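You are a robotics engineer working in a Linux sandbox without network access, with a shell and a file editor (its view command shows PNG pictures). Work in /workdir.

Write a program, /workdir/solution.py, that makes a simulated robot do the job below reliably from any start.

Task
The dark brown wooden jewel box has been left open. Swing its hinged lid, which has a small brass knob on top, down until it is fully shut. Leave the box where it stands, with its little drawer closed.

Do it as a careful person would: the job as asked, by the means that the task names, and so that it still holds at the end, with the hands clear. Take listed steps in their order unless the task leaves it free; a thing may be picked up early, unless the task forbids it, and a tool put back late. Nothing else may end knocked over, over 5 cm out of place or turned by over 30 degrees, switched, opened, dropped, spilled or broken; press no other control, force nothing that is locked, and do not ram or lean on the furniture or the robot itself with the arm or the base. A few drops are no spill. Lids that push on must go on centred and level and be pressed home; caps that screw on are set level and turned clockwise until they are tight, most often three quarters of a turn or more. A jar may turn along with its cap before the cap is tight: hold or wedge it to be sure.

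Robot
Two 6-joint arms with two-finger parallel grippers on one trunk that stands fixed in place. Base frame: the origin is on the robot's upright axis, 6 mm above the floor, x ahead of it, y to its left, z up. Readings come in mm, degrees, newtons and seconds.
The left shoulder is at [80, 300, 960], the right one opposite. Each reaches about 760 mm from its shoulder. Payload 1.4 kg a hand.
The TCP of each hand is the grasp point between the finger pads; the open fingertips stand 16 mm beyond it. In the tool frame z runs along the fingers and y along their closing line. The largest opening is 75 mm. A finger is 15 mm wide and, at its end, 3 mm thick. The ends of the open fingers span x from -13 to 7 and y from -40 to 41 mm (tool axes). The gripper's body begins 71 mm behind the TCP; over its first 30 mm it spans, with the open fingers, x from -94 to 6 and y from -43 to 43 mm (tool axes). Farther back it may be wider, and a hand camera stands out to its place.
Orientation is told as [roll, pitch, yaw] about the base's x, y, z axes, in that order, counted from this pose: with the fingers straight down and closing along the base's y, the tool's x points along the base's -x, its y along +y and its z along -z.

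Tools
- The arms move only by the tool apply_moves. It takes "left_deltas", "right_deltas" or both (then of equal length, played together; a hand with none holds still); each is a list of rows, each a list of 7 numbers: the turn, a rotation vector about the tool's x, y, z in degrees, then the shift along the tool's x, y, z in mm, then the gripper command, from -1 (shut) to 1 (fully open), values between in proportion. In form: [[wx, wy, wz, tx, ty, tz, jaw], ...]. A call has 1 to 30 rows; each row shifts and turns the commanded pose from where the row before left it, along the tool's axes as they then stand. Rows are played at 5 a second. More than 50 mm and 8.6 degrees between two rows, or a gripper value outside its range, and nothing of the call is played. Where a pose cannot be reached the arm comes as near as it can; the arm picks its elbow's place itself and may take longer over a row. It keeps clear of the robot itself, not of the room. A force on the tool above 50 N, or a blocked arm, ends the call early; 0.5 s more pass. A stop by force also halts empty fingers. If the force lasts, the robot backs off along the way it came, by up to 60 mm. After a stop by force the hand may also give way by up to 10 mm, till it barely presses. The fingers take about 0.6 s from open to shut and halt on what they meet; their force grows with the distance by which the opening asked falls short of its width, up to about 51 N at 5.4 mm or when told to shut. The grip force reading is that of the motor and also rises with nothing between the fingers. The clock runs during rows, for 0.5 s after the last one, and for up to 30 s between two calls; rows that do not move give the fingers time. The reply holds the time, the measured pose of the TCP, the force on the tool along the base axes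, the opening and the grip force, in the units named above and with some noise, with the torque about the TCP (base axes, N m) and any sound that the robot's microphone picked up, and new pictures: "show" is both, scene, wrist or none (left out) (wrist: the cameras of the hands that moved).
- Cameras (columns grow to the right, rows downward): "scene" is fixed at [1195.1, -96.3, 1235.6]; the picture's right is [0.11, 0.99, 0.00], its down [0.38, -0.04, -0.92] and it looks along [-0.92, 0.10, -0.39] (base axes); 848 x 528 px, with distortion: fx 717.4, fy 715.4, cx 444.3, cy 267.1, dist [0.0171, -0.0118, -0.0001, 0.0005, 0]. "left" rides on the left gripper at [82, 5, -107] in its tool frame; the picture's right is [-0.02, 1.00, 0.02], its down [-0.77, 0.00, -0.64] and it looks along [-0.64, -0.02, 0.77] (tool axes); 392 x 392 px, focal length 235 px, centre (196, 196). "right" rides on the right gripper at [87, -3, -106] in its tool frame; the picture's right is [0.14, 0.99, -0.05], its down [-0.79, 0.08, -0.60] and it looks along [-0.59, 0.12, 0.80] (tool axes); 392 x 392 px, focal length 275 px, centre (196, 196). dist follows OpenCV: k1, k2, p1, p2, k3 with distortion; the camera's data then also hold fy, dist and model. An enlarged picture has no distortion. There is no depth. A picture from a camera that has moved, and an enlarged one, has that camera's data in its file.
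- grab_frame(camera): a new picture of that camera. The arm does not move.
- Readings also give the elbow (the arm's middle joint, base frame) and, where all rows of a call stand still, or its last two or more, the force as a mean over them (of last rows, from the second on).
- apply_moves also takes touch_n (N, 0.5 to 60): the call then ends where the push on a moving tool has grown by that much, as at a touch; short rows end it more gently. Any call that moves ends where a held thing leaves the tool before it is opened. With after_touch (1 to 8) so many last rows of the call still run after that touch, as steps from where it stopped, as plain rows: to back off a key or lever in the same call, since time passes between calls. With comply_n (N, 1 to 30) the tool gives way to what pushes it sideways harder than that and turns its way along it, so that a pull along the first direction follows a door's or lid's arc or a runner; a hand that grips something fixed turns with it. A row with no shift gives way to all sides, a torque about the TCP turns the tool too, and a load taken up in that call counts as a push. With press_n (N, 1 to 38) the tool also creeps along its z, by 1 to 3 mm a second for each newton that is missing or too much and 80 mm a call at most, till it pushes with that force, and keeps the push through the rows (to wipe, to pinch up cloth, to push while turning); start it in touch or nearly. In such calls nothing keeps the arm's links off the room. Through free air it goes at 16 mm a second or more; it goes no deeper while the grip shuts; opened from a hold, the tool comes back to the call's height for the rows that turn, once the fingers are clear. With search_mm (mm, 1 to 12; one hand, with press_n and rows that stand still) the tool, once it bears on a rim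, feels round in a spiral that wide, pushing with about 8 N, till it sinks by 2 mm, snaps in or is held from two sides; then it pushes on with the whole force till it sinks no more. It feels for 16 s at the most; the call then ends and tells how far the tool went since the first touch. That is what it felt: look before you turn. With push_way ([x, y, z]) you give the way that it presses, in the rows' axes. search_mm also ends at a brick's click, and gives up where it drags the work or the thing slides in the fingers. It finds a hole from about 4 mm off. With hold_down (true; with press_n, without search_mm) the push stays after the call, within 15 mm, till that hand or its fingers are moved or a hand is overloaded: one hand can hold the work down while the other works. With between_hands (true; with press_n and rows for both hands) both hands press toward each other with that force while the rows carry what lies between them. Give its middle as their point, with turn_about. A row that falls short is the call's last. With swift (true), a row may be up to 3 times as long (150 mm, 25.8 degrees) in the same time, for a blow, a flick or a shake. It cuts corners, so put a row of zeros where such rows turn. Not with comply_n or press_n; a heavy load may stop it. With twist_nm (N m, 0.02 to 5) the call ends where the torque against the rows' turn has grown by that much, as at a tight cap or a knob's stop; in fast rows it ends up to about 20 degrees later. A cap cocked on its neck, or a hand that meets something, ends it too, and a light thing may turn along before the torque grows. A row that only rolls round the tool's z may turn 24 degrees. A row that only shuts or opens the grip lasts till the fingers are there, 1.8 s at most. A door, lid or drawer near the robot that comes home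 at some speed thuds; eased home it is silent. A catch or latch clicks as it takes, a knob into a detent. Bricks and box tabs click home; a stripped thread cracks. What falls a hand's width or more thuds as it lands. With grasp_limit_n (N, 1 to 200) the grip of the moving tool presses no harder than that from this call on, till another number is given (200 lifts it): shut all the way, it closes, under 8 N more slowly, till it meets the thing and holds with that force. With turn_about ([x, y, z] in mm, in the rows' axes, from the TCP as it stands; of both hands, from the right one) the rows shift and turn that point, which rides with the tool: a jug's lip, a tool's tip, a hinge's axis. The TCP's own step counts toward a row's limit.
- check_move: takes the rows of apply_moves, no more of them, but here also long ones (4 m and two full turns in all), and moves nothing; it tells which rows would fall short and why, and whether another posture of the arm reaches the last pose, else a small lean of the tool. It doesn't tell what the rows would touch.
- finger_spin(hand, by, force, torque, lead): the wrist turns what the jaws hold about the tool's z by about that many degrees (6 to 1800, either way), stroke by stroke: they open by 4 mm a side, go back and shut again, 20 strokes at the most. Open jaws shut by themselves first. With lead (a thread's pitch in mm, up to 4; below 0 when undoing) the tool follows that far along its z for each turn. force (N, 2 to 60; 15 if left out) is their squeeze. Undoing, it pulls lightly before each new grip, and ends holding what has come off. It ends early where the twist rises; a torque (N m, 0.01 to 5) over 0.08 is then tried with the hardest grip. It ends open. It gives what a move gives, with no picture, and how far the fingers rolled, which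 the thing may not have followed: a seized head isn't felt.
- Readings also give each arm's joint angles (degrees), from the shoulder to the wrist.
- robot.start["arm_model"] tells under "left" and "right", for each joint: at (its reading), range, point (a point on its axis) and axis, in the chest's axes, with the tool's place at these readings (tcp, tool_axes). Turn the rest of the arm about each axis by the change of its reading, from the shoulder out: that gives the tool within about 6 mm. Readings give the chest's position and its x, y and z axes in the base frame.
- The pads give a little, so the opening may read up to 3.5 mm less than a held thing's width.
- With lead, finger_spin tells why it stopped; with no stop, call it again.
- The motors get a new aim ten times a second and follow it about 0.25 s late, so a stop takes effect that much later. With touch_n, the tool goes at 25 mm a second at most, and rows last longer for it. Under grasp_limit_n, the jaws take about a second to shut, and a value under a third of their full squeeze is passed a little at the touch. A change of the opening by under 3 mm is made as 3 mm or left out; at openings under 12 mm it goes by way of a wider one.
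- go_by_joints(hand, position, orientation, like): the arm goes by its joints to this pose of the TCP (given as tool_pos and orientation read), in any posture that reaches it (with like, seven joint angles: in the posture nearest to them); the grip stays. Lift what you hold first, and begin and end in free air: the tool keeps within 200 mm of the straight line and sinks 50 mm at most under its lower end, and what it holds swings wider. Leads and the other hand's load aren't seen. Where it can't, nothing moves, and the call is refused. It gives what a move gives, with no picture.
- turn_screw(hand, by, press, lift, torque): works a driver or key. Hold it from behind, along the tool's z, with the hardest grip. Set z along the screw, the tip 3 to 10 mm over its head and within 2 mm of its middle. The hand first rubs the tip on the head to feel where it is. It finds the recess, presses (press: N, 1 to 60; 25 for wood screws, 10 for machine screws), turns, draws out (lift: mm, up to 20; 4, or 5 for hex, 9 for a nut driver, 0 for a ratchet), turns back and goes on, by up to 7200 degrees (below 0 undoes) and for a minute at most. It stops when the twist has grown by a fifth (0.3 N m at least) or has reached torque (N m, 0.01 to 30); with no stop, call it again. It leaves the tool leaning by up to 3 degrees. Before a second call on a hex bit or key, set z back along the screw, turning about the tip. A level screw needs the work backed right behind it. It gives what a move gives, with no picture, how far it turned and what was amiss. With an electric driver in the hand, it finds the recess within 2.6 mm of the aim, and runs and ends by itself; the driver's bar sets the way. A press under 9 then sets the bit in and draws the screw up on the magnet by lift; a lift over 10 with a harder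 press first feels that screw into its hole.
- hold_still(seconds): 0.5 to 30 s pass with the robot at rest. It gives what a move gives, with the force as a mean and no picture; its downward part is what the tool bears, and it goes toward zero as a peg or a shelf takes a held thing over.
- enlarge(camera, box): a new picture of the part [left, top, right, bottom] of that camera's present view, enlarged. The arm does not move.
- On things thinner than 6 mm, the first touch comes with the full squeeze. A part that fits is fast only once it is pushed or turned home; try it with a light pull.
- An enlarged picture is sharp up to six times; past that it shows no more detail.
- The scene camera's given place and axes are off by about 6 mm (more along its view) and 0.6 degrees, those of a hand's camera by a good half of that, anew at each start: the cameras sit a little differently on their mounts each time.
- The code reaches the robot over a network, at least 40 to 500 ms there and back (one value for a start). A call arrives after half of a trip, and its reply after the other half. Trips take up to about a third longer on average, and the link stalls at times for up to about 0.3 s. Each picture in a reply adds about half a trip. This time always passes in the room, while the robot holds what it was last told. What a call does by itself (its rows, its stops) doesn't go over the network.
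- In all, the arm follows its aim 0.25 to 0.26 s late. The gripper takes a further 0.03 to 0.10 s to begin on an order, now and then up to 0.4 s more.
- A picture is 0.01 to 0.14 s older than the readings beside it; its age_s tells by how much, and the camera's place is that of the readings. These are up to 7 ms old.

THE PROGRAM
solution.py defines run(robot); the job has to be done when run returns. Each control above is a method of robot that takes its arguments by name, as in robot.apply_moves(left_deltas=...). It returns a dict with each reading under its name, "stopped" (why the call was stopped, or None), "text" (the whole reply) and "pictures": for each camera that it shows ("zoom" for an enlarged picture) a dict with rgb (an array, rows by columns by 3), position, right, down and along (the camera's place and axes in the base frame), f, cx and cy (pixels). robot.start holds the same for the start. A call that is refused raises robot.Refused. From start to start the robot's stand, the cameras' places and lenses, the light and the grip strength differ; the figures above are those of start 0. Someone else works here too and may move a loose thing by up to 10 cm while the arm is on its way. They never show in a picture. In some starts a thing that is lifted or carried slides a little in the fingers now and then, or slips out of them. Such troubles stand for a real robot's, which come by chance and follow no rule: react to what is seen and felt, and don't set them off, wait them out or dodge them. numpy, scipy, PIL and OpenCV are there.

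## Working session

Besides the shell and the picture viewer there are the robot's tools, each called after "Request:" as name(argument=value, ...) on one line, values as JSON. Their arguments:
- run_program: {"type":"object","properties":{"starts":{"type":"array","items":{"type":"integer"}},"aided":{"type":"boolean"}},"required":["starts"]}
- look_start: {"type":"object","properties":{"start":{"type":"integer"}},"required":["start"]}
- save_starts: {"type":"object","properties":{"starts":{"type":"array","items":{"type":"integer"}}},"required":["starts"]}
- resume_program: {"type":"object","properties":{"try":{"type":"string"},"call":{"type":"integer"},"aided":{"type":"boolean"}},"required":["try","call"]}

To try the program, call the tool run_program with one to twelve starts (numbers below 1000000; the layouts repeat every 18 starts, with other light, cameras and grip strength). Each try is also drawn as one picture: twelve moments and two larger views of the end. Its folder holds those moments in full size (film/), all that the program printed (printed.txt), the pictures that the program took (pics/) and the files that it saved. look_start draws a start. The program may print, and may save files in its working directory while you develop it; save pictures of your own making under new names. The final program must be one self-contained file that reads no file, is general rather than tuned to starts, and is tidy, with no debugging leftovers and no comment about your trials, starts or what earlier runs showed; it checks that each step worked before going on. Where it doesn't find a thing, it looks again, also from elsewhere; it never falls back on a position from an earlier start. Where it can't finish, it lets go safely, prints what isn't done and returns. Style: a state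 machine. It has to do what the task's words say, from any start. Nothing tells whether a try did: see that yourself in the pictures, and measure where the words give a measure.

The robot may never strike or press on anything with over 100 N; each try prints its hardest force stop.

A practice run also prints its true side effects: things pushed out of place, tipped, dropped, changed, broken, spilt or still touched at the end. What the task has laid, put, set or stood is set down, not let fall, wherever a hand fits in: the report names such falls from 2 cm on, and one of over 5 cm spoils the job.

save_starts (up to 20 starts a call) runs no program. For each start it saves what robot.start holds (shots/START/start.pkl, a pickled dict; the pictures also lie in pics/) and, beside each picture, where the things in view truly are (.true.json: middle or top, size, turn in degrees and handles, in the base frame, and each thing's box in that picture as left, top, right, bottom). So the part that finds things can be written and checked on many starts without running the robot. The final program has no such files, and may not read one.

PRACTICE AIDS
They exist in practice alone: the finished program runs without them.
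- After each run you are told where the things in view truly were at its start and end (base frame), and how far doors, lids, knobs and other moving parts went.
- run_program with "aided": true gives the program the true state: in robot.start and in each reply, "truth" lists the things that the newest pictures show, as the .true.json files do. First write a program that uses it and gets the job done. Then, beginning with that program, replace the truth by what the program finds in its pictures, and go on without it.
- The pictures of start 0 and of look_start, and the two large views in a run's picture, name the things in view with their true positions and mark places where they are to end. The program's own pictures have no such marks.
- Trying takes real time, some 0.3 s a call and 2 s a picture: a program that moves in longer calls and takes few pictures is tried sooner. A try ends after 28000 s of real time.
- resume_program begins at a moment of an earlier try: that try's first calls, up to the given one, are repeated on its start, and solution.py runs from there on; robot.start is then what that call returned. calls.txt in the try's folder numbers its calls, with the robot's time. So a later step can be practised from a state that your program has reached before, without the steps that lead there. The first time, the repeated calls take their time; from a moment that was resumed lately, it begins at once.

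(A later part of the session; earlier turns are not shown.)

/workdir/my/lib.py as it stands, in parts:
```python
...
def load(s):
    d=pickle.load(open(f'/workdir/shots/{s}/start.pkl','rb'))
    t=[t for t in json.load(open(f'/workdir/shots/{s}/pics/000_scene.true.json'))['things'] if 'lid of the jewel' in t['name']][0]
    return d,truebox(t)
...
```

Request:
run_program(starts=[114,115,116,117,118,119,120,121,122,123,124,125], aided=false)

```text
start 114: the program ran to its end; ended at 67 s after 45 calls; force stops 0; side effects: none; picture: runs/018_start114/film.png
truly, at the start (base frame, mm): lid of the jewel box middle [667.0, -18.0, 884.0], turned to 84.2 degrees (shut 0.0, open 100.0); large pearl bead middle [484.0, 344.0, 752.0], turned 0.0 degrees; large pearl bead middle [493.0, 326.0, 752.0], turned 37.0 degrees; large pearl bead middle [485.0, 355.0, 752.0], turned 37.0 degrees; large pearl bead middle [494.0, 338.0, 752.0], turned 111.0 degrees; large pearl bead middle [495.0, 349.0, 752.0], turned -101.0 degrees; pearl dish middle [497.0, 342.0, 755.0], turned -74.0 degrees; large pearl bead middle [495.0, 361.0, 752.0], turned -37.0 degrees; large pearl bead middle [505.0, 343.0, 752.0], turned -138.0 degrees; large pearl bead middle [505.0, 354.0, 752.0], turned 0.0 degrees; large pearl bead middle [514.0, 335.0, 752.0], turned -175.0 degrees; large pearl bead middle [506.0, 366.0, 752.0], turned 74.0 degrees; large pearl bead middle [515.0, 348.0, 752.0], turned -37.0 degrees; large pearl bead middle [516.0, 360.0, 752.0], turned 148.0 degrees; tare key of the scale middle [382.0, 454.0, 761.0], slid to -0.0 (shut 0.0, open 2.0); power key of the scale middle [334.0, 508.0, 761.0], slid to -0.0 (shut 0.0, open 2.0)
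truly, at the end (base frame, mm): lid of the jewel box middle [701.0, -60.0, 834.0], turned to -0.0 degrees (shut 0.0, open 100.0); large pearl bead middle [484.0, 344.0, 752.0], turned 0.0 degrees; large pearl bead middle [493.0, 326.0, 752.0], turned 37.0 degrees; large pearl bead middle [485.0, 355.0, 752.0], turned 37.0 degrees; large pearl bead middle [494.0, 338.0, 752.0], turned 111.0 degrees; large pearl bead middle [495.0, 349.0, 752.0], turned -101.0 degrees; pearl dish middle [497.0, 342.0, 755.0], turned -74.0 degrees; large pearl bead middle [495.0, 361.0, 752.0], turned -37.0 degrees; large pearl bead middle [505.0, 343.0, 752.0], turned -138.0 degrees; large pearl bead middle [505.0, 354.0, 752.0], turned 0.0 degrees; large pearl bead middle [514.0, 335.0, 752.0], turned -175.0 degrees; large pearl bead middle [506.0, 366.0, 752.0], turned 74.0 degrees; large pearl bead middle [515.0, 348.0, 752.0], turned -37.0 degrees; large pearl bead middle [516.0, 360.0, 752.0], turned 148.0 degrees; tare key of the scale middle [382.0, 454.0, 761.0], slid to -0.0 (shut 0.0, open 2.0); power key of the scale middle [334.0, 508.0, 761.0], slid to -0.0 (shut 0.0, open 2.0)
truly, parts that move: lid of the jewel box turns from 0 (shut) to 100 (open) degrees: 84.2 at the start, -0 to 84.3 on the way, -0 at the end; tare key of the scale slides from 0 (shut) to 2 (open) mm: -0 at the start, -0 to -0 on the way, -0 at the end; power key of the scale slides from 0 (shut) to 2 (open) mm: -0 at the start, -0 to -0 on the way, -0 at the end; drawer of the jewel box slides from 0 (shut) to 70 (open) mm: 0 at the start, 0 to 0 on the way, 0 at the end
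The lid is shut.

start 115: the program ran to its end; ended at 66 s after 43 calls; force stops 0; side effects: none; picture: runs/018_start115/film.png
truly, at the start (base frame, mm): lid of the jewel box middle [664.0, -4.0, 900.0], turned to 80.0 degrees (shut 0.0, open 100.0); large pearl bead middle [447.0, 356.0, 768.0], turned -33.0 degrees; large pearl bead middle [419.0, 378.0, 768.0], turned 48.0 degrees; large pearl bead middle [410.0, 387.0, 768.0], turned 87.0 degrees; large pearl bead middle [430.0, 382.0, 768.0], turned 161.0 degrees; large pearl bead middle [422.0, 390.0, 768.0], turned -52.0 degrees; pearl dish middle [429.0, 387.0, 771.0], turned -25.0 degrees; large pearl bead middle [413.0, 398.0, 768.0], turned 12.0 degrees; large pearl bead middle [433.0, 393.0, 768.0], turned -88.0 degrees; large pearl bead middle [425.0, 402.0, 768.0], turned 48.0 degrees; large pearl bead middle [416.0, 410.0, 768.0], turned 122.0 degrees; large pearl bead middle [436.0, 405.0, 768.0], turned 11.0 degrees; large pearl bead middle [458.0, 396.0, 768.0], turned -61.0 degrees; large pearl bead middle [428.0, 413.0, 768.0], turned -162.0 degrees; tare key of the scale middle [363.0, 463.0, 778.0], slid to -0.0 (shut 0.0, open 2.0); bead scale middle [373.0, 522.0, 770.0], turned -47.0 degrees
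truly, at the end (base frame, mm): lid of the jewel box middle [698.0, -43.0, 850.0], turned to -0.0 degrees (shut 0.0, open 100.0); large pearl bead middle [447.0, 356.0, 768.0], turned -33.0 degrees; large pearl bead middle [419.0, 378.0, 768.0], turned 48.0 degrees; large pearl bead middle [410.0, 387.0, 768.0], turned 87.0 degrees; large pearl bead middle [430.0, 382.0, 768.0], turned 161.0 degrees; large pearl bead middle [422.0, 390.0, 768.0], turned -52.0 degrees; pearl dish middle [429.0, 387.0, 771.0], turned -25.0 degrees; large pearl bead middle [413.0, 398.0, 768.0], turned 12.0 degrees; large pearl bead middle [433.0, 393.0, 768.0], turned -88.0 degrees; large pearl bead middle [425.0, 402.0, 768.0], turned 48.0 degrees; large pearl bead middle [416.0, 410.0, 768.0], turned 122.0 degrees; large pearl bead middle [436.0, 405.0, 768.0], turned 11.0 degrees; large pearl bead middle [458.0, 396.0, 768.0], turned -61.0 degrees; large pearl bead middle [428.0, 413.0, 768.0], turned -162.0 degrees; tare key of the scale middle [363.0, 463.0, 778.0], slid to -0.0 (shut 0.0, open 2.0); bead scale middle [373.0, 522.0, 770.0], turned -47.0 degrees
truly, parts that move: lid of the jewel box turns from 0 (shut) to 100 (open) degrees: 80 at the start, -0 to 80 on the way, -0 at the end; tare key of the scale slides from 0 (shut) to 2 (open) mm: -0 at the start, -0 to -0 on the way, -0 at the end
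The lid is shut.

start 116: the program ran to its end; ended at 63 s after 41 calls; force stops 0; side effects: none; picture: runs/018_start116/film.png
truly, at the start (base frame, mm): lid of the jewel box middle [622.0, 124.0, 892.0], turned to 72.2 degrees (shut 0.0, open 100.0); faceted bead middle [551.0, 377.0, 758.0], turned 1.0 degrees; large pearl bead middle [393.0, 479.0, 761.0], turned 83.0 degrees; large pearl bead middle [382.0, 481.0, 761.0], turned 120.0 degrees; large pearl bead middle [412.0, 485.0, 761.0], turned 120.0 degrees; large pearl bead middle [400.0, 487.0, 761.0], turned -166.0 degrees; large pearl bead middle [389.0, 489.0, 761.0], turned -18.0 degrees; pearl dish middle [397.0, 491.0, 764.0], turned 9.0 degrees; large pearl bead middle [378.0, 491.0, 761.0], turned 46.0 degrees; large pearl bead middle [397.0, 498.0, 761.0], turned -55.0 degrees; small crystal bead middle [574.0, 383.0, 755.0], turned 2.0 degrees; large pearl bead middle [385.0, 500.0, 761.0], turned 83.0 degrees; large pearl bead middle [374.0, 502.0, 761.0], turned 157.0 degrees; pearl bead middle [581.0, 385.0, 757.0], turned -88.0 degrees; faceted bead middle [578.0, 395.0, 757.0], turned -12.0 degrees; large pearl bead middle [405.0, 506.0, 761.0], turned -92.0 degrees
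truly, at the end (base frame, mm): lid of the jewel box middle [657.0, 97.0, 843.0], turned to -0.0 degrees (shut 0.0, open 100.0); jewel box middle [657.0, 97.0, 794.0], turned 51.0 degrees; drawer of the jewel box middle [669.0, 87.0, 770.0], slid to 0.0 (shut 0.0, open 70.0); beading line middle [603.0, 318.0, 754.0]; small crystal bead middle [617.0, 323.0, 755.0], turned 95.0 degrees; small crystal bead middle [621.0, 324.0, 754.0], turned 116.0 degrees; crystal bead middle [623.0, 330.0, 755.0], turned 50.0 degrees; pearl bead middle [630.0, 325.0, 756.0], turned 72.0 degrees; faceted bead middle [551.0, 377.0, 758.0], turned 1.0 degrees; crystal bead middle [638.0, 325.0, 755.0], turned 106.0 degrees; speckled bead middle [608.0, 355.0, 758.0], turned -122.0 degrees; speckled bead middle [621.0, 353.0, 758.0], turned -91.0 degrees; small crystal bead middle [601.0, 368.0, 755.0], turned -32.0 degrees; small crystal bead middle [574.0, 383.0, 755.0], turned 2.0 degrees; pearl bead middle [581.0, 385.0, 757.0], turned -88.0 degrees; small crystal bead middle [595.0, 378.0, 755.0], turned -32.0 degrees
truly, parts that move: lid of the jewel box turns from 0 (shut) to 100 (open) degrees: 72.2 at the start, 0 to 72.2 on the way, -0 at the end; drawer of the jewel box slides from 0 (shut) to 70 (open) mm: 0 at the start, 0 to 0 on the way, 0 at the end; leaf of the tweezers turns from 0 (shut) to 5 (open) degrees: -0 at the start, -0 to -0 on the way, -0 at the end
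The lid is shut.

start 117: the program ran to its end; ended at 77 s after 45 calls; force stops 0; side effects: none; picture: runs/018_start117/film.png
truly, at the start (base frame, mm): lid of the jewel box middle [662.0, 47.0, 900.0], turned to 83.5 degrees (shut 0.0, open 100.0); large pearl bead middle [462.0, 384.0, 768.0], turned 44.0 degrees; large pearl bead middle [454.0, 393.0, 768.0], turned 83.0 degrees; large pearl bead middle [484.0, 370.0, 768.0], turned 51.0 degrees; large pearl bead middle [474.0, 386.0, 768.0], turned 157.0 degrees; large pearl bead middle [466.0, 395.0, 768.0], turned -56.0 degrees; large pearl bead middle [457.0, 404.0, 768.0], turned 8.0 degrees; pearl dish middle [472.0, 392.0, 770.0], turned -29.0 degrees; large pearl bead middle [478.0, 398.0, 768.0], turned -92.0 degrees; large pearl bead middle [469.0, 407.0, 768.0], turned 44.0 degrees; large pearl bead middle [461.0, 416.0, 768.0], turned 117.0 degrees; large pearl bead middle [482.0, 409.0, 768.0], turned 7.0 degrees; large pearl bead middle [473.0, 418.0, 768.0], turned -166.0 degrees; large pearl bead middle [501.0, 399.0, 768.0], turned -76.0 degrees; tare key of the scale middle [325.0, 484.0, 777.0], slid to -0.0 (shut 0.0, open 2.0); faceted bead middle [615.0, 296.0, 764.0], turned -3.0 degrees
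truly, at the end (base frame, mm): lid of the jewel box middle [704.0, 9.0, 849.0], turned to -0.0 degrees (shut 0.0, open 100.0); large pearl bead middle [462.0, 384.0, 768.0], turned 44.0 degrees; large pearl bead middle [454.0, 393.0, 768.0], turned 83.0 degrees; large pearl bead middle [484.0, 370.0, 768.0], turned 51.0 degrees; large pearl bead middle [474.0, 386.0, 768.0], turned 157.0 degrees; large pearl bead middle [466.0, 395.0, 768.0], turned -56.0 degrees; large pearl bead middle [457.0, 404.0, 768.0], turned 8.0 degrees; pearl dish middle [472.0, 392.0, 770.0], turned -29.0 degrees; large pearl bead middle [478.0, 398.0, 768.0], turned -92.0 degrees; large pearl bead middle [469.0, 407.0, 768.0], turned 44.0 degrees; large pearl bead middle [461.0, 416.0, 768.0], turned 117.0 degrees; large pearl bead middle [482.0, 409.0, 768.0], turned 7.0 degrees; large pearl bead middle [473.0, 418.0, 768.0], turned -166.0 degrees; large pearl bead middle [501.0, 399.0, 768.0], turned -76.0 degrees; tare key of the scale middle [325.0, 484.0, 777.0], slid to -0.0 (shut 0.0, open 2.0); faceted bead middle [615.0, 296.0, 764.0], turned -3.0 degrees
truly, parts that move: lid of the jewel box turns from 0 (shut) to 100 (open) degrees: 83.5 at the start, -0 to 83.8 on the way, -0 at the end; tare key of the scale slides from 0 (shut) to 2 (open) mm: -0 at the start, -0 to -0 on the way, -0 at the end; drawer of the jewel box slides from 0 (shut) to 70 (open) mm: 0 at the start, 0 to 0 on the way, 0 at the end
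The lid is shut.

start 118: the program ran to its end; ended at 71 s after 41 calls; force stops 0; side effects: none; picture: runs/018_start118/film.png
truly, at the start (base frame, mm): lid of the jewel box middle [667.0, -14.0, 882.0], turned to 72.7 degrees (shut 0.0, open 100.0); large pearl bead middle [444.0, 342.0, 752.0], turned -131.0 degrees; large pearl bead middle [440.0, 367.0, 752.0], turned 103.0 degrees; large pearl bead middle [474.0, 336.0, 752.0], turned -149.0 degrees; large pearl bead middle [481.0, 325.0, 752.0], turned -38.0 degrees; large pearl bead middle [470.0, 363.0, 752.0], turned -85.0 degrees; pearl dish middle [476.0, 358.0, 754.0], turned -49.0 degrees; large pearl bead middle [483.0, 362.0, 752.0], turned -110.0 degrees; large pearl bead middle [457.0, 388.0, 752.0], turned 70.0 degrees; large pearl bead middle [480.0, 379.0, 752.0], turned 10.0 degrees; large pearl bead middle [501.0, 357.0, 752.0], turned -134.0 degrees; large pearl bead middle [474.0, 394.0, 752.0], turned 114.0 degrees; large pearl bead middle [490.0, 391.0, 752.0], turned 159.0 degrees; large pearl bead middle [502.0, 379.0, 752.0], turned -81.0 degrees; tare key of the scale middle [382.0, 471.0, 761.0], slid to -0.0 (shut 0.0, open 2.0); bead scale middle [395.0, 529.0, 753.0], turned -50.0 degrees
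truly, at the end (base frame, mm): lid of the jewel box middle [695.0, -49.0, 833.0], turned to -0.0 degrees (shut 0.0, open 100.0); large pearl bead middle [444.0, 342.0, 752.0], turned -131.0 degrees; large pearl bead middle [440.0, 367.0, 752.0], turned 103.0 degrees; large pearl bead middle [474.0, 336.0, 752.0], turned -149.0 degrees; large pearl bead middle [481.0, 325.0, 752.0], turned -38.0 degrees; large pearl bead middle [470.0, 363.0, 752.0], turned -85.0 degrees; pearl dish middle [476.0, 358.0, 754.0], turned -49.0 degrees; large pearl bead middle [483.0, 362.0, 752.0], turned -110.0 degrees; large pearl bead middle [457.0, 388.0, 752.0], turned 70.0 degrees; large pearl bead middle [480.0, 379.0, 752.0], turned 10.0 degrees; large pearl bead middle [501.0, 357.0, 752.0], turned -134.0 degrees; large pearl bead middle [474.0, 394.0, 752.0], turned 114.0 degrees; large pearl bead middle [490.0, 391.0, 752.0], turned 159.0 degrees; large pearl bead middle [502.0, 379.0, 752.0], turned -81.0 degrees; tare key of the scale middle [382.0, 471.0, 761.0], slid to -0.0 (shut 0.0, open 2.0); jewel box middle [695.0, -49.0, 784.0], turned 40.0 degrees
truly, parts that move: lid of the jewel box turns from 0 (shut) to 100 (open) degrees: 72.7 at the start, -0 to 72.7 on the way, -0 at the end; tare key of the scale slides from 0 (shut) to 2 (open) mm: -0 at the start, -0 to -0 on the way, -0 at the end; drawer of the jewel box slides from 0 (shut) to 70 (open) mm: 0 at the start, 0 to 0 on the way, 0 at the end
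The lid is shut.

start 119: the program ran to its end; ended at 62 s after 44 calls; force stops 0; side effects: none; picture: runs/018_start119/film.png
truly, at the start (base frame, mm): lid of the jewel box middle [602.0, 77.0, 886.0], turned to 83.0 degrees (shut 0.0, open 100.0); large pearl bead middle [394.0, 429.0, 753.0], turned 79.0 degrees; large pearl bead middle [375.0, 436.0, 753.0], turned 42.0 degrees; large pearl bead middle [387.0, 438.0, 753.0], turned 153.0 degrees; pearl dish middle [386.0, 444.0, 756.0], turned -32.0 degrees; large pearl bead middle [368.0, 445.0, 753.0], turned 79.0 degrees; large pearl bead middle [380.0, 447.0, 753.0], turned -59.0 degrees; large pearl bead middle [391.0, 449.0, 753.0], turned -96.0 degrees; large pearl bead middle [403.0, 450.0, 753.0], turned -133.0 degrees; faceted bead middle [548.0, 326.0, 750.0], turned -2.0 degrees; large pearl bead middle [372.0, 457.0, 753.0], turned 5.0 degrees; large pearl bead middle [384.0, 459.0, 753.0], turned 42.0 degrees; large pearl bead middle [396.0, 460.0, 753.0], turned 5.0 degrees; large pearl bead middle [376.0, 468.0, 753.0], turned 116.0 degrees; large pearl bead middle [388.0, 469.0, 753.0], turned -170.0 degrees; faceted bead middle [576.0, 342.0, 750.0], turned -14.0 degrees
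truly, at the end (base frame, mm): lid of the jewel box middle [644.0, 41.0, 835.0], turned to -0.0 degrees (shut 0.0, open 100.0); jewel box middle [643.0, 41.0, 786.0], turned 49.0 degrees; drawer of the jewel box middle [655.0, 31.0, 763.0], slid to 0.0 (shut 0.0, open 70.0); beading line middle [602.0, 286.0, 747.0]; crystal bead middle [619.0, 276.0, 748.0], turned 42.0 degrees; pearl bead middle [625.0, 271.0, 748.0], turned 73.0 degrees; faceted bead middle [548.0, 326.0, 750.0], turned -2.0 degrees; crystal bead middle [634.0, 270.0, 748.0], turned 105.0 degrees; speckled bead middle [605.0, 301.0, 750.0], turned -124.0 degrees; pearl bead middle [641.0, 273.0, 748.0], turned 120.0 degrees; pearl bead middle [579.0, 333.0, 749.0], turned -91.0 degrees; speckled bead middle [650.0, 277.0, 749.0], turned 94.0 degrees; faceted bead middle [666.0, 265.0, 749.0], turned 37.0 degrees; faceted bead middle [671.0, 257.0, 749.0], turned 32.0 degrees; speckled bead middle [659.0, 272.0, 749.0], turned 50.0 degrees; oval bead middle [678.0, 247.0, 750.0], turned 46.0 degrees
truly, parts that move: lid of the jewel box turns from 0 (shut) to 100 (open) degrees: 83 at the start, 0 to 83 on the way, -0 at the end; drawer of the jewel box slides from 0 (shut) to 70 (open) mm: 0 at the start, 0 to 0 on the way, 0 at the end
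The lid is shut.

start 120: the program ran to its end; ended at 79 s after 41 calls; force stops 0; side effects: none; picture: runs/018_start120/film.png
truly, at the start (base frame, mm): lid of the jewel box middle [680.0, 51.0, 888.0], turned to 73.1 degrees (shut 0.0, open 100.0); large pearl bead middle [431.0, 408.0, 757.0], turned -13.0 degrees; large pearl bead middle [394.0, 415.0, 757.0], turned 58.0 degrees; large pearl bead middle [377.0, 420.0, 757.0], turned 125.0 degrees; large pearl bead middle [406.0, 427.0, 757.0], turned 178.0 degrees; large pearl bead middle [395.0, 433.0, 757.0], turned -35.0 degrees; pearl dish middle [403.0, 432.0, 759.0], turned -8.0 degrees; large pearl bead middle [376.0, 438.0, 757.0], turned 62.0 degrees; large pearl bead middle [406.0, 440.0, 757.0], turned -70.0 degrees; large pearl bead middle [395.0, 445.0, 757.0], turned 65.0 degrees; large pearl bead middle [433.0, 452.0, 757.0], turned -31.0 degrees; large pearl bead middle [377.0, 458.0, 757.0], turned -135.0 degrees; large pearl bead middle [407.0, 460.0, 757.0], turned 2.0 degrees; large pearl bead middle [392.0, 465.0, 757.0], turned -158.0 degrees; tare key of the scale middle [317.0, 481.0, 766.0], slid to -0.0 (shut 0.0, open 2.0); faceted bead middle [615.0, 305.0, 753.0], turned -1.0 degrees
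truly, at the end (base frame, mm): lid of the jewel box middle [715.0, 19.0, 838.0], turned to -0.0 degrees (shut 0.0, open 100.0); jewel box middle [715.0, 19.0, 789.0], turned 50.0 degrees; small crystal bead middle [698.0, 212.0, 749.0], turned -33.0 degrees; beading line middle [664.0, 248.0, 749.0]; small crystal bead middle [673.0, 258.0, 749.0], turned -115.0 degrees; crystal bead middle [685.0, 254.0, 751.0], turned 51.0 degrees; pearl bead middle [692.0, 250.0, 751.0], turned -93.0 degrees; faceted bead middle [615.0, 305.0, 753.0], turned -1.0 degrees; crystal bead middle [701.0, 250.0, 751.0], turned 113.0 degrees; speckled bead middle [672.0, 281.0, 753.0], turned -123.0 degrees; pearl bead middle [709.0, 254.0, 751.0], turned 131.0 degrees; speckled bead middle [684.0, 279.0, 753.0], turned -92.0 degrees; small crystal bead middle [665.0, 295.0, 751.0], turned -34.0 degrees; small crystal bead middle [639.0, 310.0, 751.0], turned 0.0 degrees; speckled bead middle [717.0, 258.0, 752.0], turned 94.0 degrees; oval bead middle [746.0, 229.0, 752.0], turned 47.0 degrees
truly, parts that move: lid of the jewel box turns from 0 (shut) to 100 (open) degrees: 73.1 at the start, -0 to 73.1 on the way, -0 at the end; tare key of the scale slides from 0 (shut) to 2 (open) mm: -0 at the start, -0 to -0 on the way, -0 at the end; drawer of the jewel box slides from 0 (shut) to 70 (open) mm: 0 at the start, 0 to 0 on the way, 0 at the end
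The lid is shut.

start 121: the program ran to its end; ended at 61 s after 42 calls; force stops 0; side effects: none; picture: runs/018_start121/film.png
truly, at the start (base frame, mm): lid of the jewel box middle [697.0, 38.0, 893.0], turned to 80.0 degrees (shut 0.0, open 100.0); large pearl bead middle [475.0, 405.0, 761.0], turned 38.0 degrees; large pearl bead middle [466.0, 423.0, 761.0], turned 1.0 degrees; large pearl bead middle [476.0, 416.0, 761.0], turned 112.0 degrees; pearl dish middle [478.0, 421.0, 764.0], turned -73.0 degrees; large pearl bead middle [476.0, 428.0, 761.0], turned -100.0 degrees; large pearl bead middle [466.0, 434.0, 761.0], turned 38.0 degrees; large pearl bead middle [486.0, 422.0, 761.0], turned -137.0 degrees; large pearl bead middle [495.0, 415.0, 761.0], turned -174.0 degrees; large pearl bead middle [476.0, 440.0, 761.0], turned -36.0 degrees; large pearl bead middle [486.0, 434.0, 761.0], turned 1.0 degrees; large pearl bead middle [497.0, 427.0, 761.0], turned -36.0 degrees; large pearl bead middle [487.0, 445.0, 761.0], turned 75.0 degrees; large pearl bead middle [497.0, 439.0, 761.0], turned 149.0 degrees; tare key of the scale middle [379.0, 493.0, 771.0], slid to -0.0 (shut 0.0, open 2.0); power key of the scale middle [328.0, 544.0, 771.0], slid to -0.0 (shut 0.0, open 2.0)
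truly, at the end (base frame, mm): lid of the jewel box middle [731.0, -1.0, 843.0], turned to -0.0 degrees (shut 0.0, open 100.0); large pearl bead middle [475.0, 405.0, 761.0], turned 38.0 degrees; large pearl bead middle [466.0, 423.0, 761.0], turned 1.0 degrees; large pearl bead middle [476.0, 416.0, 761.0], turned 112.0 degrees; pearl dish middle [478.0, 421.0, 764.0], turned -73.0 degrees; large pearl bead middle [476.0, 428.0, 761.0], turned -100.0 degrees; large pearl bead middle [466.0, 434.0, 761.0], turned 38.0 degrees; large pearl bead middle [486.0, 422.0, 761.0], turned -137.0 degrees; large pearl bead middle [495.0, 415.0, 761.0], turned -174.0 degrees; large pearl bead middle [476.0, 440.0, 761.0], turned -36.0 degrees; large pearl bead middle [486.0, 434.0, 761.0], turned 1.0 degrees; large pearl bead middle [497.0, 427.0, 761.0], turned -36.0 degrees; large pearl bead middle [487.0, 445.0, 761.0], turned 75.0 degrees; large pearl bead middle [497.0, 439.0, 761.0], turned 149.0 degrees; tare key of the scale middle [379.0, 493.0, 771.0], slid to -0.0 (shut 0.0, open 2.0); jewel box middle [731.0, -1.0, 794.0], turned 44.0 degrees
truly, parts that move: lid of the jewel box turns from 0 (shut) to 100 (open) degrees: 80 at the start, -0 to 80 on the way, -0 at the end; tare key of the scale slides from 0 (shut) to 2 (open) mm: -0 at the start, -0 to -0 on the way, -0 at the end; power key of the scale slides from 0 (shut) to 2 (open) mm: -0 at the start, -0 to -0 on the way, -0 at the end
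The lid is shut.

start 122: the program ran to its end; ended at 79 s after 43 calls; force stops 0; side effects: none; picture: runs/018_start122/film.png
truly, at the start (base frame, mm): lid of the jewel box middle [673.0, -23.0, 899.0], turned to 76.8 degrees (shut 0.0, open 100.0); large pearl bead middle [413.0, 341.0, 767.0], turned 40.0 degrees; large pearl bead middle [431.0, 333.0, 767.0], turned 78.0 degrees; large pearl bead middle [425.0, 343.0, 767.0], turned 152.0 degrees; large pearl bead middle [406.0, 350.0, 767.0], turned 78.0 degrees; large pearl bead middle [417.0, 352.0, 767.0], turned -61.0 degrees; pearl dish middle [424.0, 348.0, 770.0], turned -33.0 degrees; large pearl bead middle [410.0, 362.0, 767.0], turned 4.0 degrees; large pearl bead middle [429.0, 354.0, 767.0], turned -97.0 degrees; large pearl bead middle [422.0, 363.0, 767.0], turned 40.0 degrees; large pearl bead middle [441.0, 354.0, 767.0], turned -134.0 degrees; large pearl bead middle [415.0, 373.0, 767.0], turned 115.0 degrees; large pearl bead middle [434.0, 365.0, 767.0], turned 4.0 degrees; large pearl bead middle [427.0, 374.0, 767.0], turned -171.0 degrees; tare key of the scale middle [346.0, 430.0, 777.0], slid to -0.0 (shut 0.0, open 2.0); sorting dish middle [514.0, 446.0, 770.0], turned -39.0 degrees
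truly, at the end (base frame, mm): lid of the jewel box middle [709.0, -56.0, 849.0], turned to -0.0 degrees (shut 0.0, open 100.0); large pearl bead middle [413.0, 341.0, 767.0], turned 40.0 degrees; large pearl bead middle [431.0, 333.0, 767.0], turned 78.0 degrees; large pearl bead middle [425.0, 343.0, 767.0], turned 152.0 degrees; large pearl bead middle [406.0, 350.0, 767.0], turned 78.0 degrees; large pearl bead middle [417.0, 352.0, 767.0], turned -61.0 degrees; pearl dish middle [424.0, 348.0, 770.0], turned -33.0 degrees; large pearl bead middle [410.0, 362.0, 767.0], turned 4.0 degrees; large pearl bead middle [429.0, 354.0, 767.0], turned -97.0 degrees; large pearl bead middle [422.0, 363.0, 767.0], turned 40.0 degrees; large pearl bead middle [441.0, 354.0, 767.0], turned -134.0 degrees; large pearl bead middle [415.0, 373.0, 767.0], turned 115.0 degrees; large pearl bead middle [434.0, 365.0, 767.0], turned 4.0 degrees; large pearl bead middle [427.0, 374.0, 767.0], turned -171.0 degrees; tare key of the scale middle [346.0, 430.0, 777.0], slid to -0.0 (shut 0.0, open 2.0); sorting dish middle [514.0, 446.0, 770.0], turned -39.0 degrees
truly, parts that move: lid of the jewel box turns from 0 (shut) to 100 (open) degrees: 76.8 at the start, -0 to 76.8 on the way, -0 at the end; tare key of the scale slides from 0 (shut) to 2 (open) mm: -0 at the start, -0 to -0 on the way, -0 at the end; drawer of the jewel box slides from 0 (shut) to 70 (open) mm: 0 at the start, 0 to 0 on the way, 0 at the end
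The lid is shut.

start 123: the program ran to its end; ended at 66 s after 43 calls; force stops 0; side effects: none; picture: runs/018_start123/film.png
truly, at the start (base frame, mm): lid of the jewel box middle [645.0, 87.0, 897.0], turned to 84.7 degrees (shut 0.0, open 100.0); large pearl bead middle [383.0, 400.0, 765.0], turned -16.0 degrees; large pearl bead middle [349.0, 396.0, 765.0], turned -68.0 degrees; large pearl bead middle [370.0, 415.0, 765.0], turned -177.0 degrees; pearl dish middle [366.0, 429.0, 768.0], turned -27.0 degrees; large pearl bead middle [359.0, 432.0, 765.0], turned -62.0 degrees; large pearl bead middle [402.0, 438.0, 766.0], turned -47.0 degrees; large pearl bead middle [371.0, 435.0, 765.0], turned -88.0 degrees; large pearl bead middle [329.0, 424.0, 765.0], turned 125.0 degrees; large pearl bead middle [362.0, 451.0, 765.0], turned 32.0 degrees; large pearl bead middle [380.0, 456.0, 765.0], turned -32.0 degrees; large pearl bead middle [335.0, 447.0, 765.0], turned 125.0 degrees; large pearl bead middle [367.0, 463.0, 765.0], turned -175.0 degrees; large pearl bead middle [351.0, 462.0, 765.0], turned 136.0 degrees; faceted bead middle [587.0, 333.0, 761.0], turned 0.0 degrees; faceted bead middle [614.0, 350.0, 761.0], turned -13.0 degrees
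truly, at the end (base frame, mm): lid of the jewel box middle [688.0, 51.0, 846.0], turned to -0.0 degrees (shut 0.0, open 100.0); jewel box middle [688.0, 51.0, 798.0], turned 51.0 degrees; drawer of the jewel box middle [700.0, 41.0, 774.0], slid to 0.0 (shut 0.0, open 70.0); beading line middle [636.0, 276.0, 757.0]; pearl bead middle [666.0, 279.0, 759.0], turned -93.0 degrees; faceted bead middle [587.0, 333.0, 761.0], turned 0.0 degrees; crystal bead middle [674.0, 281.0, 759.0], turned 109.0 degrees; speckled bead middle [644.0, 310.0, 761.0], turned -122.0 degrees; speckled bead middle [690.0, 287.0, 760.0], turned 88.0 degrees; pearl bead middle [617.0, 341.0, 760.0], turned -89.0 degrees; oval bead middle [718.0, 258.0, 761.0], turned 48.0 degrees; faceted bead middle [711.0, 267.0, 760.0], turned 33.0 degrees; faceted bead middle [705.0, 275.0, 761.0], turned 38.0 degrees; speckled bead middle [699.0, 282.0, 760.0], turned 53.0 degrees; flower pendant middle [731.0, 239.0, 760.0], turned -39.0 degrees; faceted bead middle [614.0, 350.0, 761.0], turned -13.0 degrees
truly, parts that move: lid of the jewel box turns from 0 (shut) to 100 (open) degrees: 84.7 at the start, -0 to 84.7 on the way, -0 at the end; tare key of the scale slides from 0 (shut) to 2 (open) mm: -0 at the start, -0 to -0 on the way, -0 at the end; drawer of the jewel box slides from 0 (shut) to 70 (open) mm: 0 at the start, 0 to 0 on the way, 0 at the end
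The lid is shut.

start 124: the program ran to its end; ended at 67 s after 45 calls; force stops 0; side effects: none; picture: runs/018_start124/film.png
truly, at the start (base frame, mm): lid of the jewel box middle [667.0, 11.0, 892.0], turned to 86.4 degrees (shut 0.0, open 100.0); large pearl bead middle [439.0, 344.0, 760.0], turned -59.0 degrees; large pearl bead middle [410.0, 369.0, 760.0], turned -141.0 degrees; large pearl bead middle [437.0, 374.0, 760.0], turned 131.0 degrees; large pearl bead middle [410.0, 391.0, 760.0], turned 85.0 degrees; pearl dish middle [438.0, 380.0, 763.0], turned -55.0 degrees; large pearl bead middle [433.0, 386.0, 760.0], turned -82.0 degrees; large pearl bead middle [445.0, 383.0, 760.0], turned -117.0 degrees; large pearl bead middle [464.0, 375.0, 760.0], turned -130.0 degrees; large pearl bead middle [442.0, 395.0, 760.0], turned 18.0 degrees; large pearl bead middle [422.0, 406.0, 760.0], turned 70.0 degrees; large pearl bead middle [456.0, 393.0, 760.0], turned -21.0 degrees; large pearl bead middle [437.0, 414.0, 760.0], turned 60.0 degrees; large pearl bead middle [456.0, 411.0, 760.0], turned 148.0 degrees; tare key of the scale middle [340.0, 452.0, 769.0], slid to -0.0 (shut 0.0, open 2.0); bead scale middle [346.0, 511.0, 761.0], turned -43.0 degrees
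truly, at the end (base frame, mm): lid of the jewel box middle [711.0, -29.0, 842.0], turned to -0.0 degrees (shut 0.0, open 100.0); large pearl bead middle [439.0, 344.0, 760.0], turned -59.0 degrees; large pearl bead middle [410.0, 369.0, 760.0], turned -141.0 degrees; large pearl bead middle [437.0, 374.0, 760.0], turned 131.0 degrees; large pearl bead middle [410.0, 391.0, 760.0], turned 85.0 degrees; pearl dish middle [438.0, 380.0, 763.0], turned -55.0 degrees; large pearl bead middle [433.0, 386.0, 760.0], turned -82.0 degrees; large pearl bead middle [445.0, 383.0, 760.0], turned -117.0 degrees; large pearl bead middle [464.0, 375.0, 760.0], turned -130.0 degrees; large pearl bead middle [442.0, 395.0, 760.0], turned 18.0 degrees; large pearl bead middle [422.0, 406.0, 760.0], turned 70.0 degrees; large pearl bead middle [456.0, 393.0, 760.0], turned -21.0 degrees; large pearl bead middle [437.0, 414.0, 760.0], turned 60.0 degrees; large pearl bead middle [456.0, 411.0, 760.0], turned 148.0 degrees; tare key of the scale middle [340.0, 452.0, 769.0], slid to -0.0 (shut 0.0, open 2.0); bead scale middle [346.0, 511.0, 761.0], turned -43.0 degrees
truly, parts that move: lid of the jewel box turns from 0 (shut) to 100 (open) degrees: 86.4 at the start, -0 to 86.4 on the way, -0 at the end; tare key of the scale slides from 0 (shut) to 2 (open) mm: -0 at the start, -0 to -0 on the way, -0 at the end
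The lid is shut.

start 125: the program ran to its end; ended at 58 s after 41 calls; force stops 0; side effects: none; picture: runs/018_start125/film.png
truly, at the start (base frame, mm): lid of the jewel box middle [599.0, 23.0, 888.0], turned to 80.0 degrees (shut 0.0, open 100.0); large pearl bead middle [386.0, 380.0, 756.0], turned 92.0 degrees; large pearl bead middle [367.0, 383.0, 756.0], turned 55.0 degrees; large pearl bead middle [377.0, 387.0, 756.0], turned 166.0 degrees; pearl dish middle [375.0, 392.0, 758.0], turned -19.0 degrees; large pearl bead middle [357.0, 390.0, 756.0], turned 92.0 degrees; large pearl bead middle [368.0, 394.0, 756.0], turned -46.0 degrees; large pearl bead middle [379.0, 399.0, 756.0], turned -83.0 degrees; large pearl bead middle [390.0, 402.0, 756.0], turned -120.0 degrees; large pearl bead middle [359.0, 401.0, 756.0], turned 18.0 degrees; large pearl bead middle [370.0, 406.0, 756.0], turned 55.0 degrees; large pearl bead middle [381.0, 410.0, 756.0], turned 18.0 degrees; large pearl bead middle [361.0, 413.0, 756.0], turned 129.0 degrees; large pearl bead middle [372.0, 417.0, 756.0], turned -157.0 degrees; faceted bead middle [562.0, 277.0, 752.0], turned -6.0 degrees; faceted bead middle [592.0, 292.0, 752.0], turned -18.0 degrees
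truly, at the end (base frame, mm): lid of the jewel box middle [636.0, -14.0, 837.0], turned to -0.0 degrees (shut 0.0, open 100.0); jewel box middle [636.0, -14.0, 789.0], turned 45.0 degrees; drawer of the jewel box middle [647.0, -25.0, 765.0], slid to 0.0 (shut 0.0, open 70.0); beading line middle [607.0, 222.0, 748.0]; small crystal bead middle [621.0, 216.0, 749.0], turned 84.0 degrees; small crystal bead middle [627.0, 216.0, 749.0], turned 109.0 degrees; crystal bead middle [629.0, 222.0, 750.0], turned 37.0 degrees; pearl bead middle [635.0, 217.0, 750.0], turned 65.0 degrees; faceted bead middle [562.0, 277.0, 752.0], turned -6.0 degrees; crystal bead middle [643.0, 216.0, 750.0], turned 99.0 degrees; speckled bead middle [617.0, 248.0, 752.0], turned -129.0 degrees; pearl bead middle [651.0, 218.0, 750.0], turned 115.0 degrees; small crystal bead middle [611.0, 263.0, 750.0], turned -39.0 degrees; speckled bead middle [660.0, 221.0, 751.0], turned 89.0 degrees; pearl bead middle [593.0, 282.0, 751.0], turned -95.0 degrees; small crystal bead middle [606.0, 273.0, 750.0], turned -39.0 degrees
truly, parts that move: lid of the jewel box turns from 0 (shut) to 100 (open) degrees: 80 at the start, 0 to 80 on the way, -0 at the end; tare key of the scale slides from 0 (shut) to 2 (open) mm: -0 at the start, -0 to -0 on the way, -0 at the end; drawer of the jewel box slides from 0 (shut) to 70 (open) mm: 0 at the start, 0 to 0 on the way, 0 at the end; leaf of the tweezers turns from 0 (shut) to 5 (open) degrees: -0 at the start, -0 to -0 on the way, -0 at the end
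The lid is shut.
```

```bash
cd /workdir && cat > my/drift.py <<'EOF'
import numpy as np
D={108:(679,62,80.0,718,28),109:(688,111,87.7,738,72),110:(673,85,76.2,712,54),111:(663,51,72.9,694,17),112:(665,103,88,711,64),113:(695,36,77.6,732,3),
114:(667,-18,84.2,701,-60),115:(664,-4,80,698,-43),116:(622,124,72.2,657,97),117:(662,47,83.5,704,9),118:(667,-14,72.7,695,-49),119:(602,77,83,644,41),
120:(680,51,73.1,715,19),121:(697,38,80,731,-1),122:(673,-23,76.8,709,-56),123:(645,87,84.7,688,51),124:(667,11,86.4,711,-29),125:(599,23,80,636,-14)}
exec(open('/workdir/my/lib.py').read())
for s,(x,y,a,X,Y) in D.items():
    b=load(s%18)[1]; f=np.array([np.cos(np.radians(b.yaw)),np.sin(np.radians(b.yaw))])
    r=np.radians(a); e=np.array([x,y])+(56-56*np.cos(r)+6*np.sin(r))*f
    print(s,'yaw',round(b.yaw+90,1),'drift',round(float(np.linalg.norm(e-[X,Y])),1))
EOF
python my/drift.py; cat runs/01[78]_*/printed.txt | sort | uniq -c; cmp solution.py runs/018_start124/solution.py && echo same
```

```text
108 yaw 48.7 drift 0.5
109 yaw 51.1 drift 3.8
110 yaw 51.1 drift 1.4
111 yaw 42.2 drift 0.8
112 yaw 50.3 drift 0.6
113 yaw 48.7 drift 0.4
114 yaw 41.3 drift 3.2
115 yaw 43.0 drift 1.8
116 yaw 51.5 drift 0.8
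117 yaw 47.8 drift 1.0
118 yaw 40.5 drift 1.5
119 yaw 49.5 drift 0.2
120 yaw 50.3 drift 2.9
121 yaw 45.0 drift 3.6
122 yaw 45.8 drift 1.5
123 yaw 50.7 drift 1.0
124 yaw 47.0 drift 1.2
125 yaw 45.0 drift 0.1
     18 The lid is shut.
same
```

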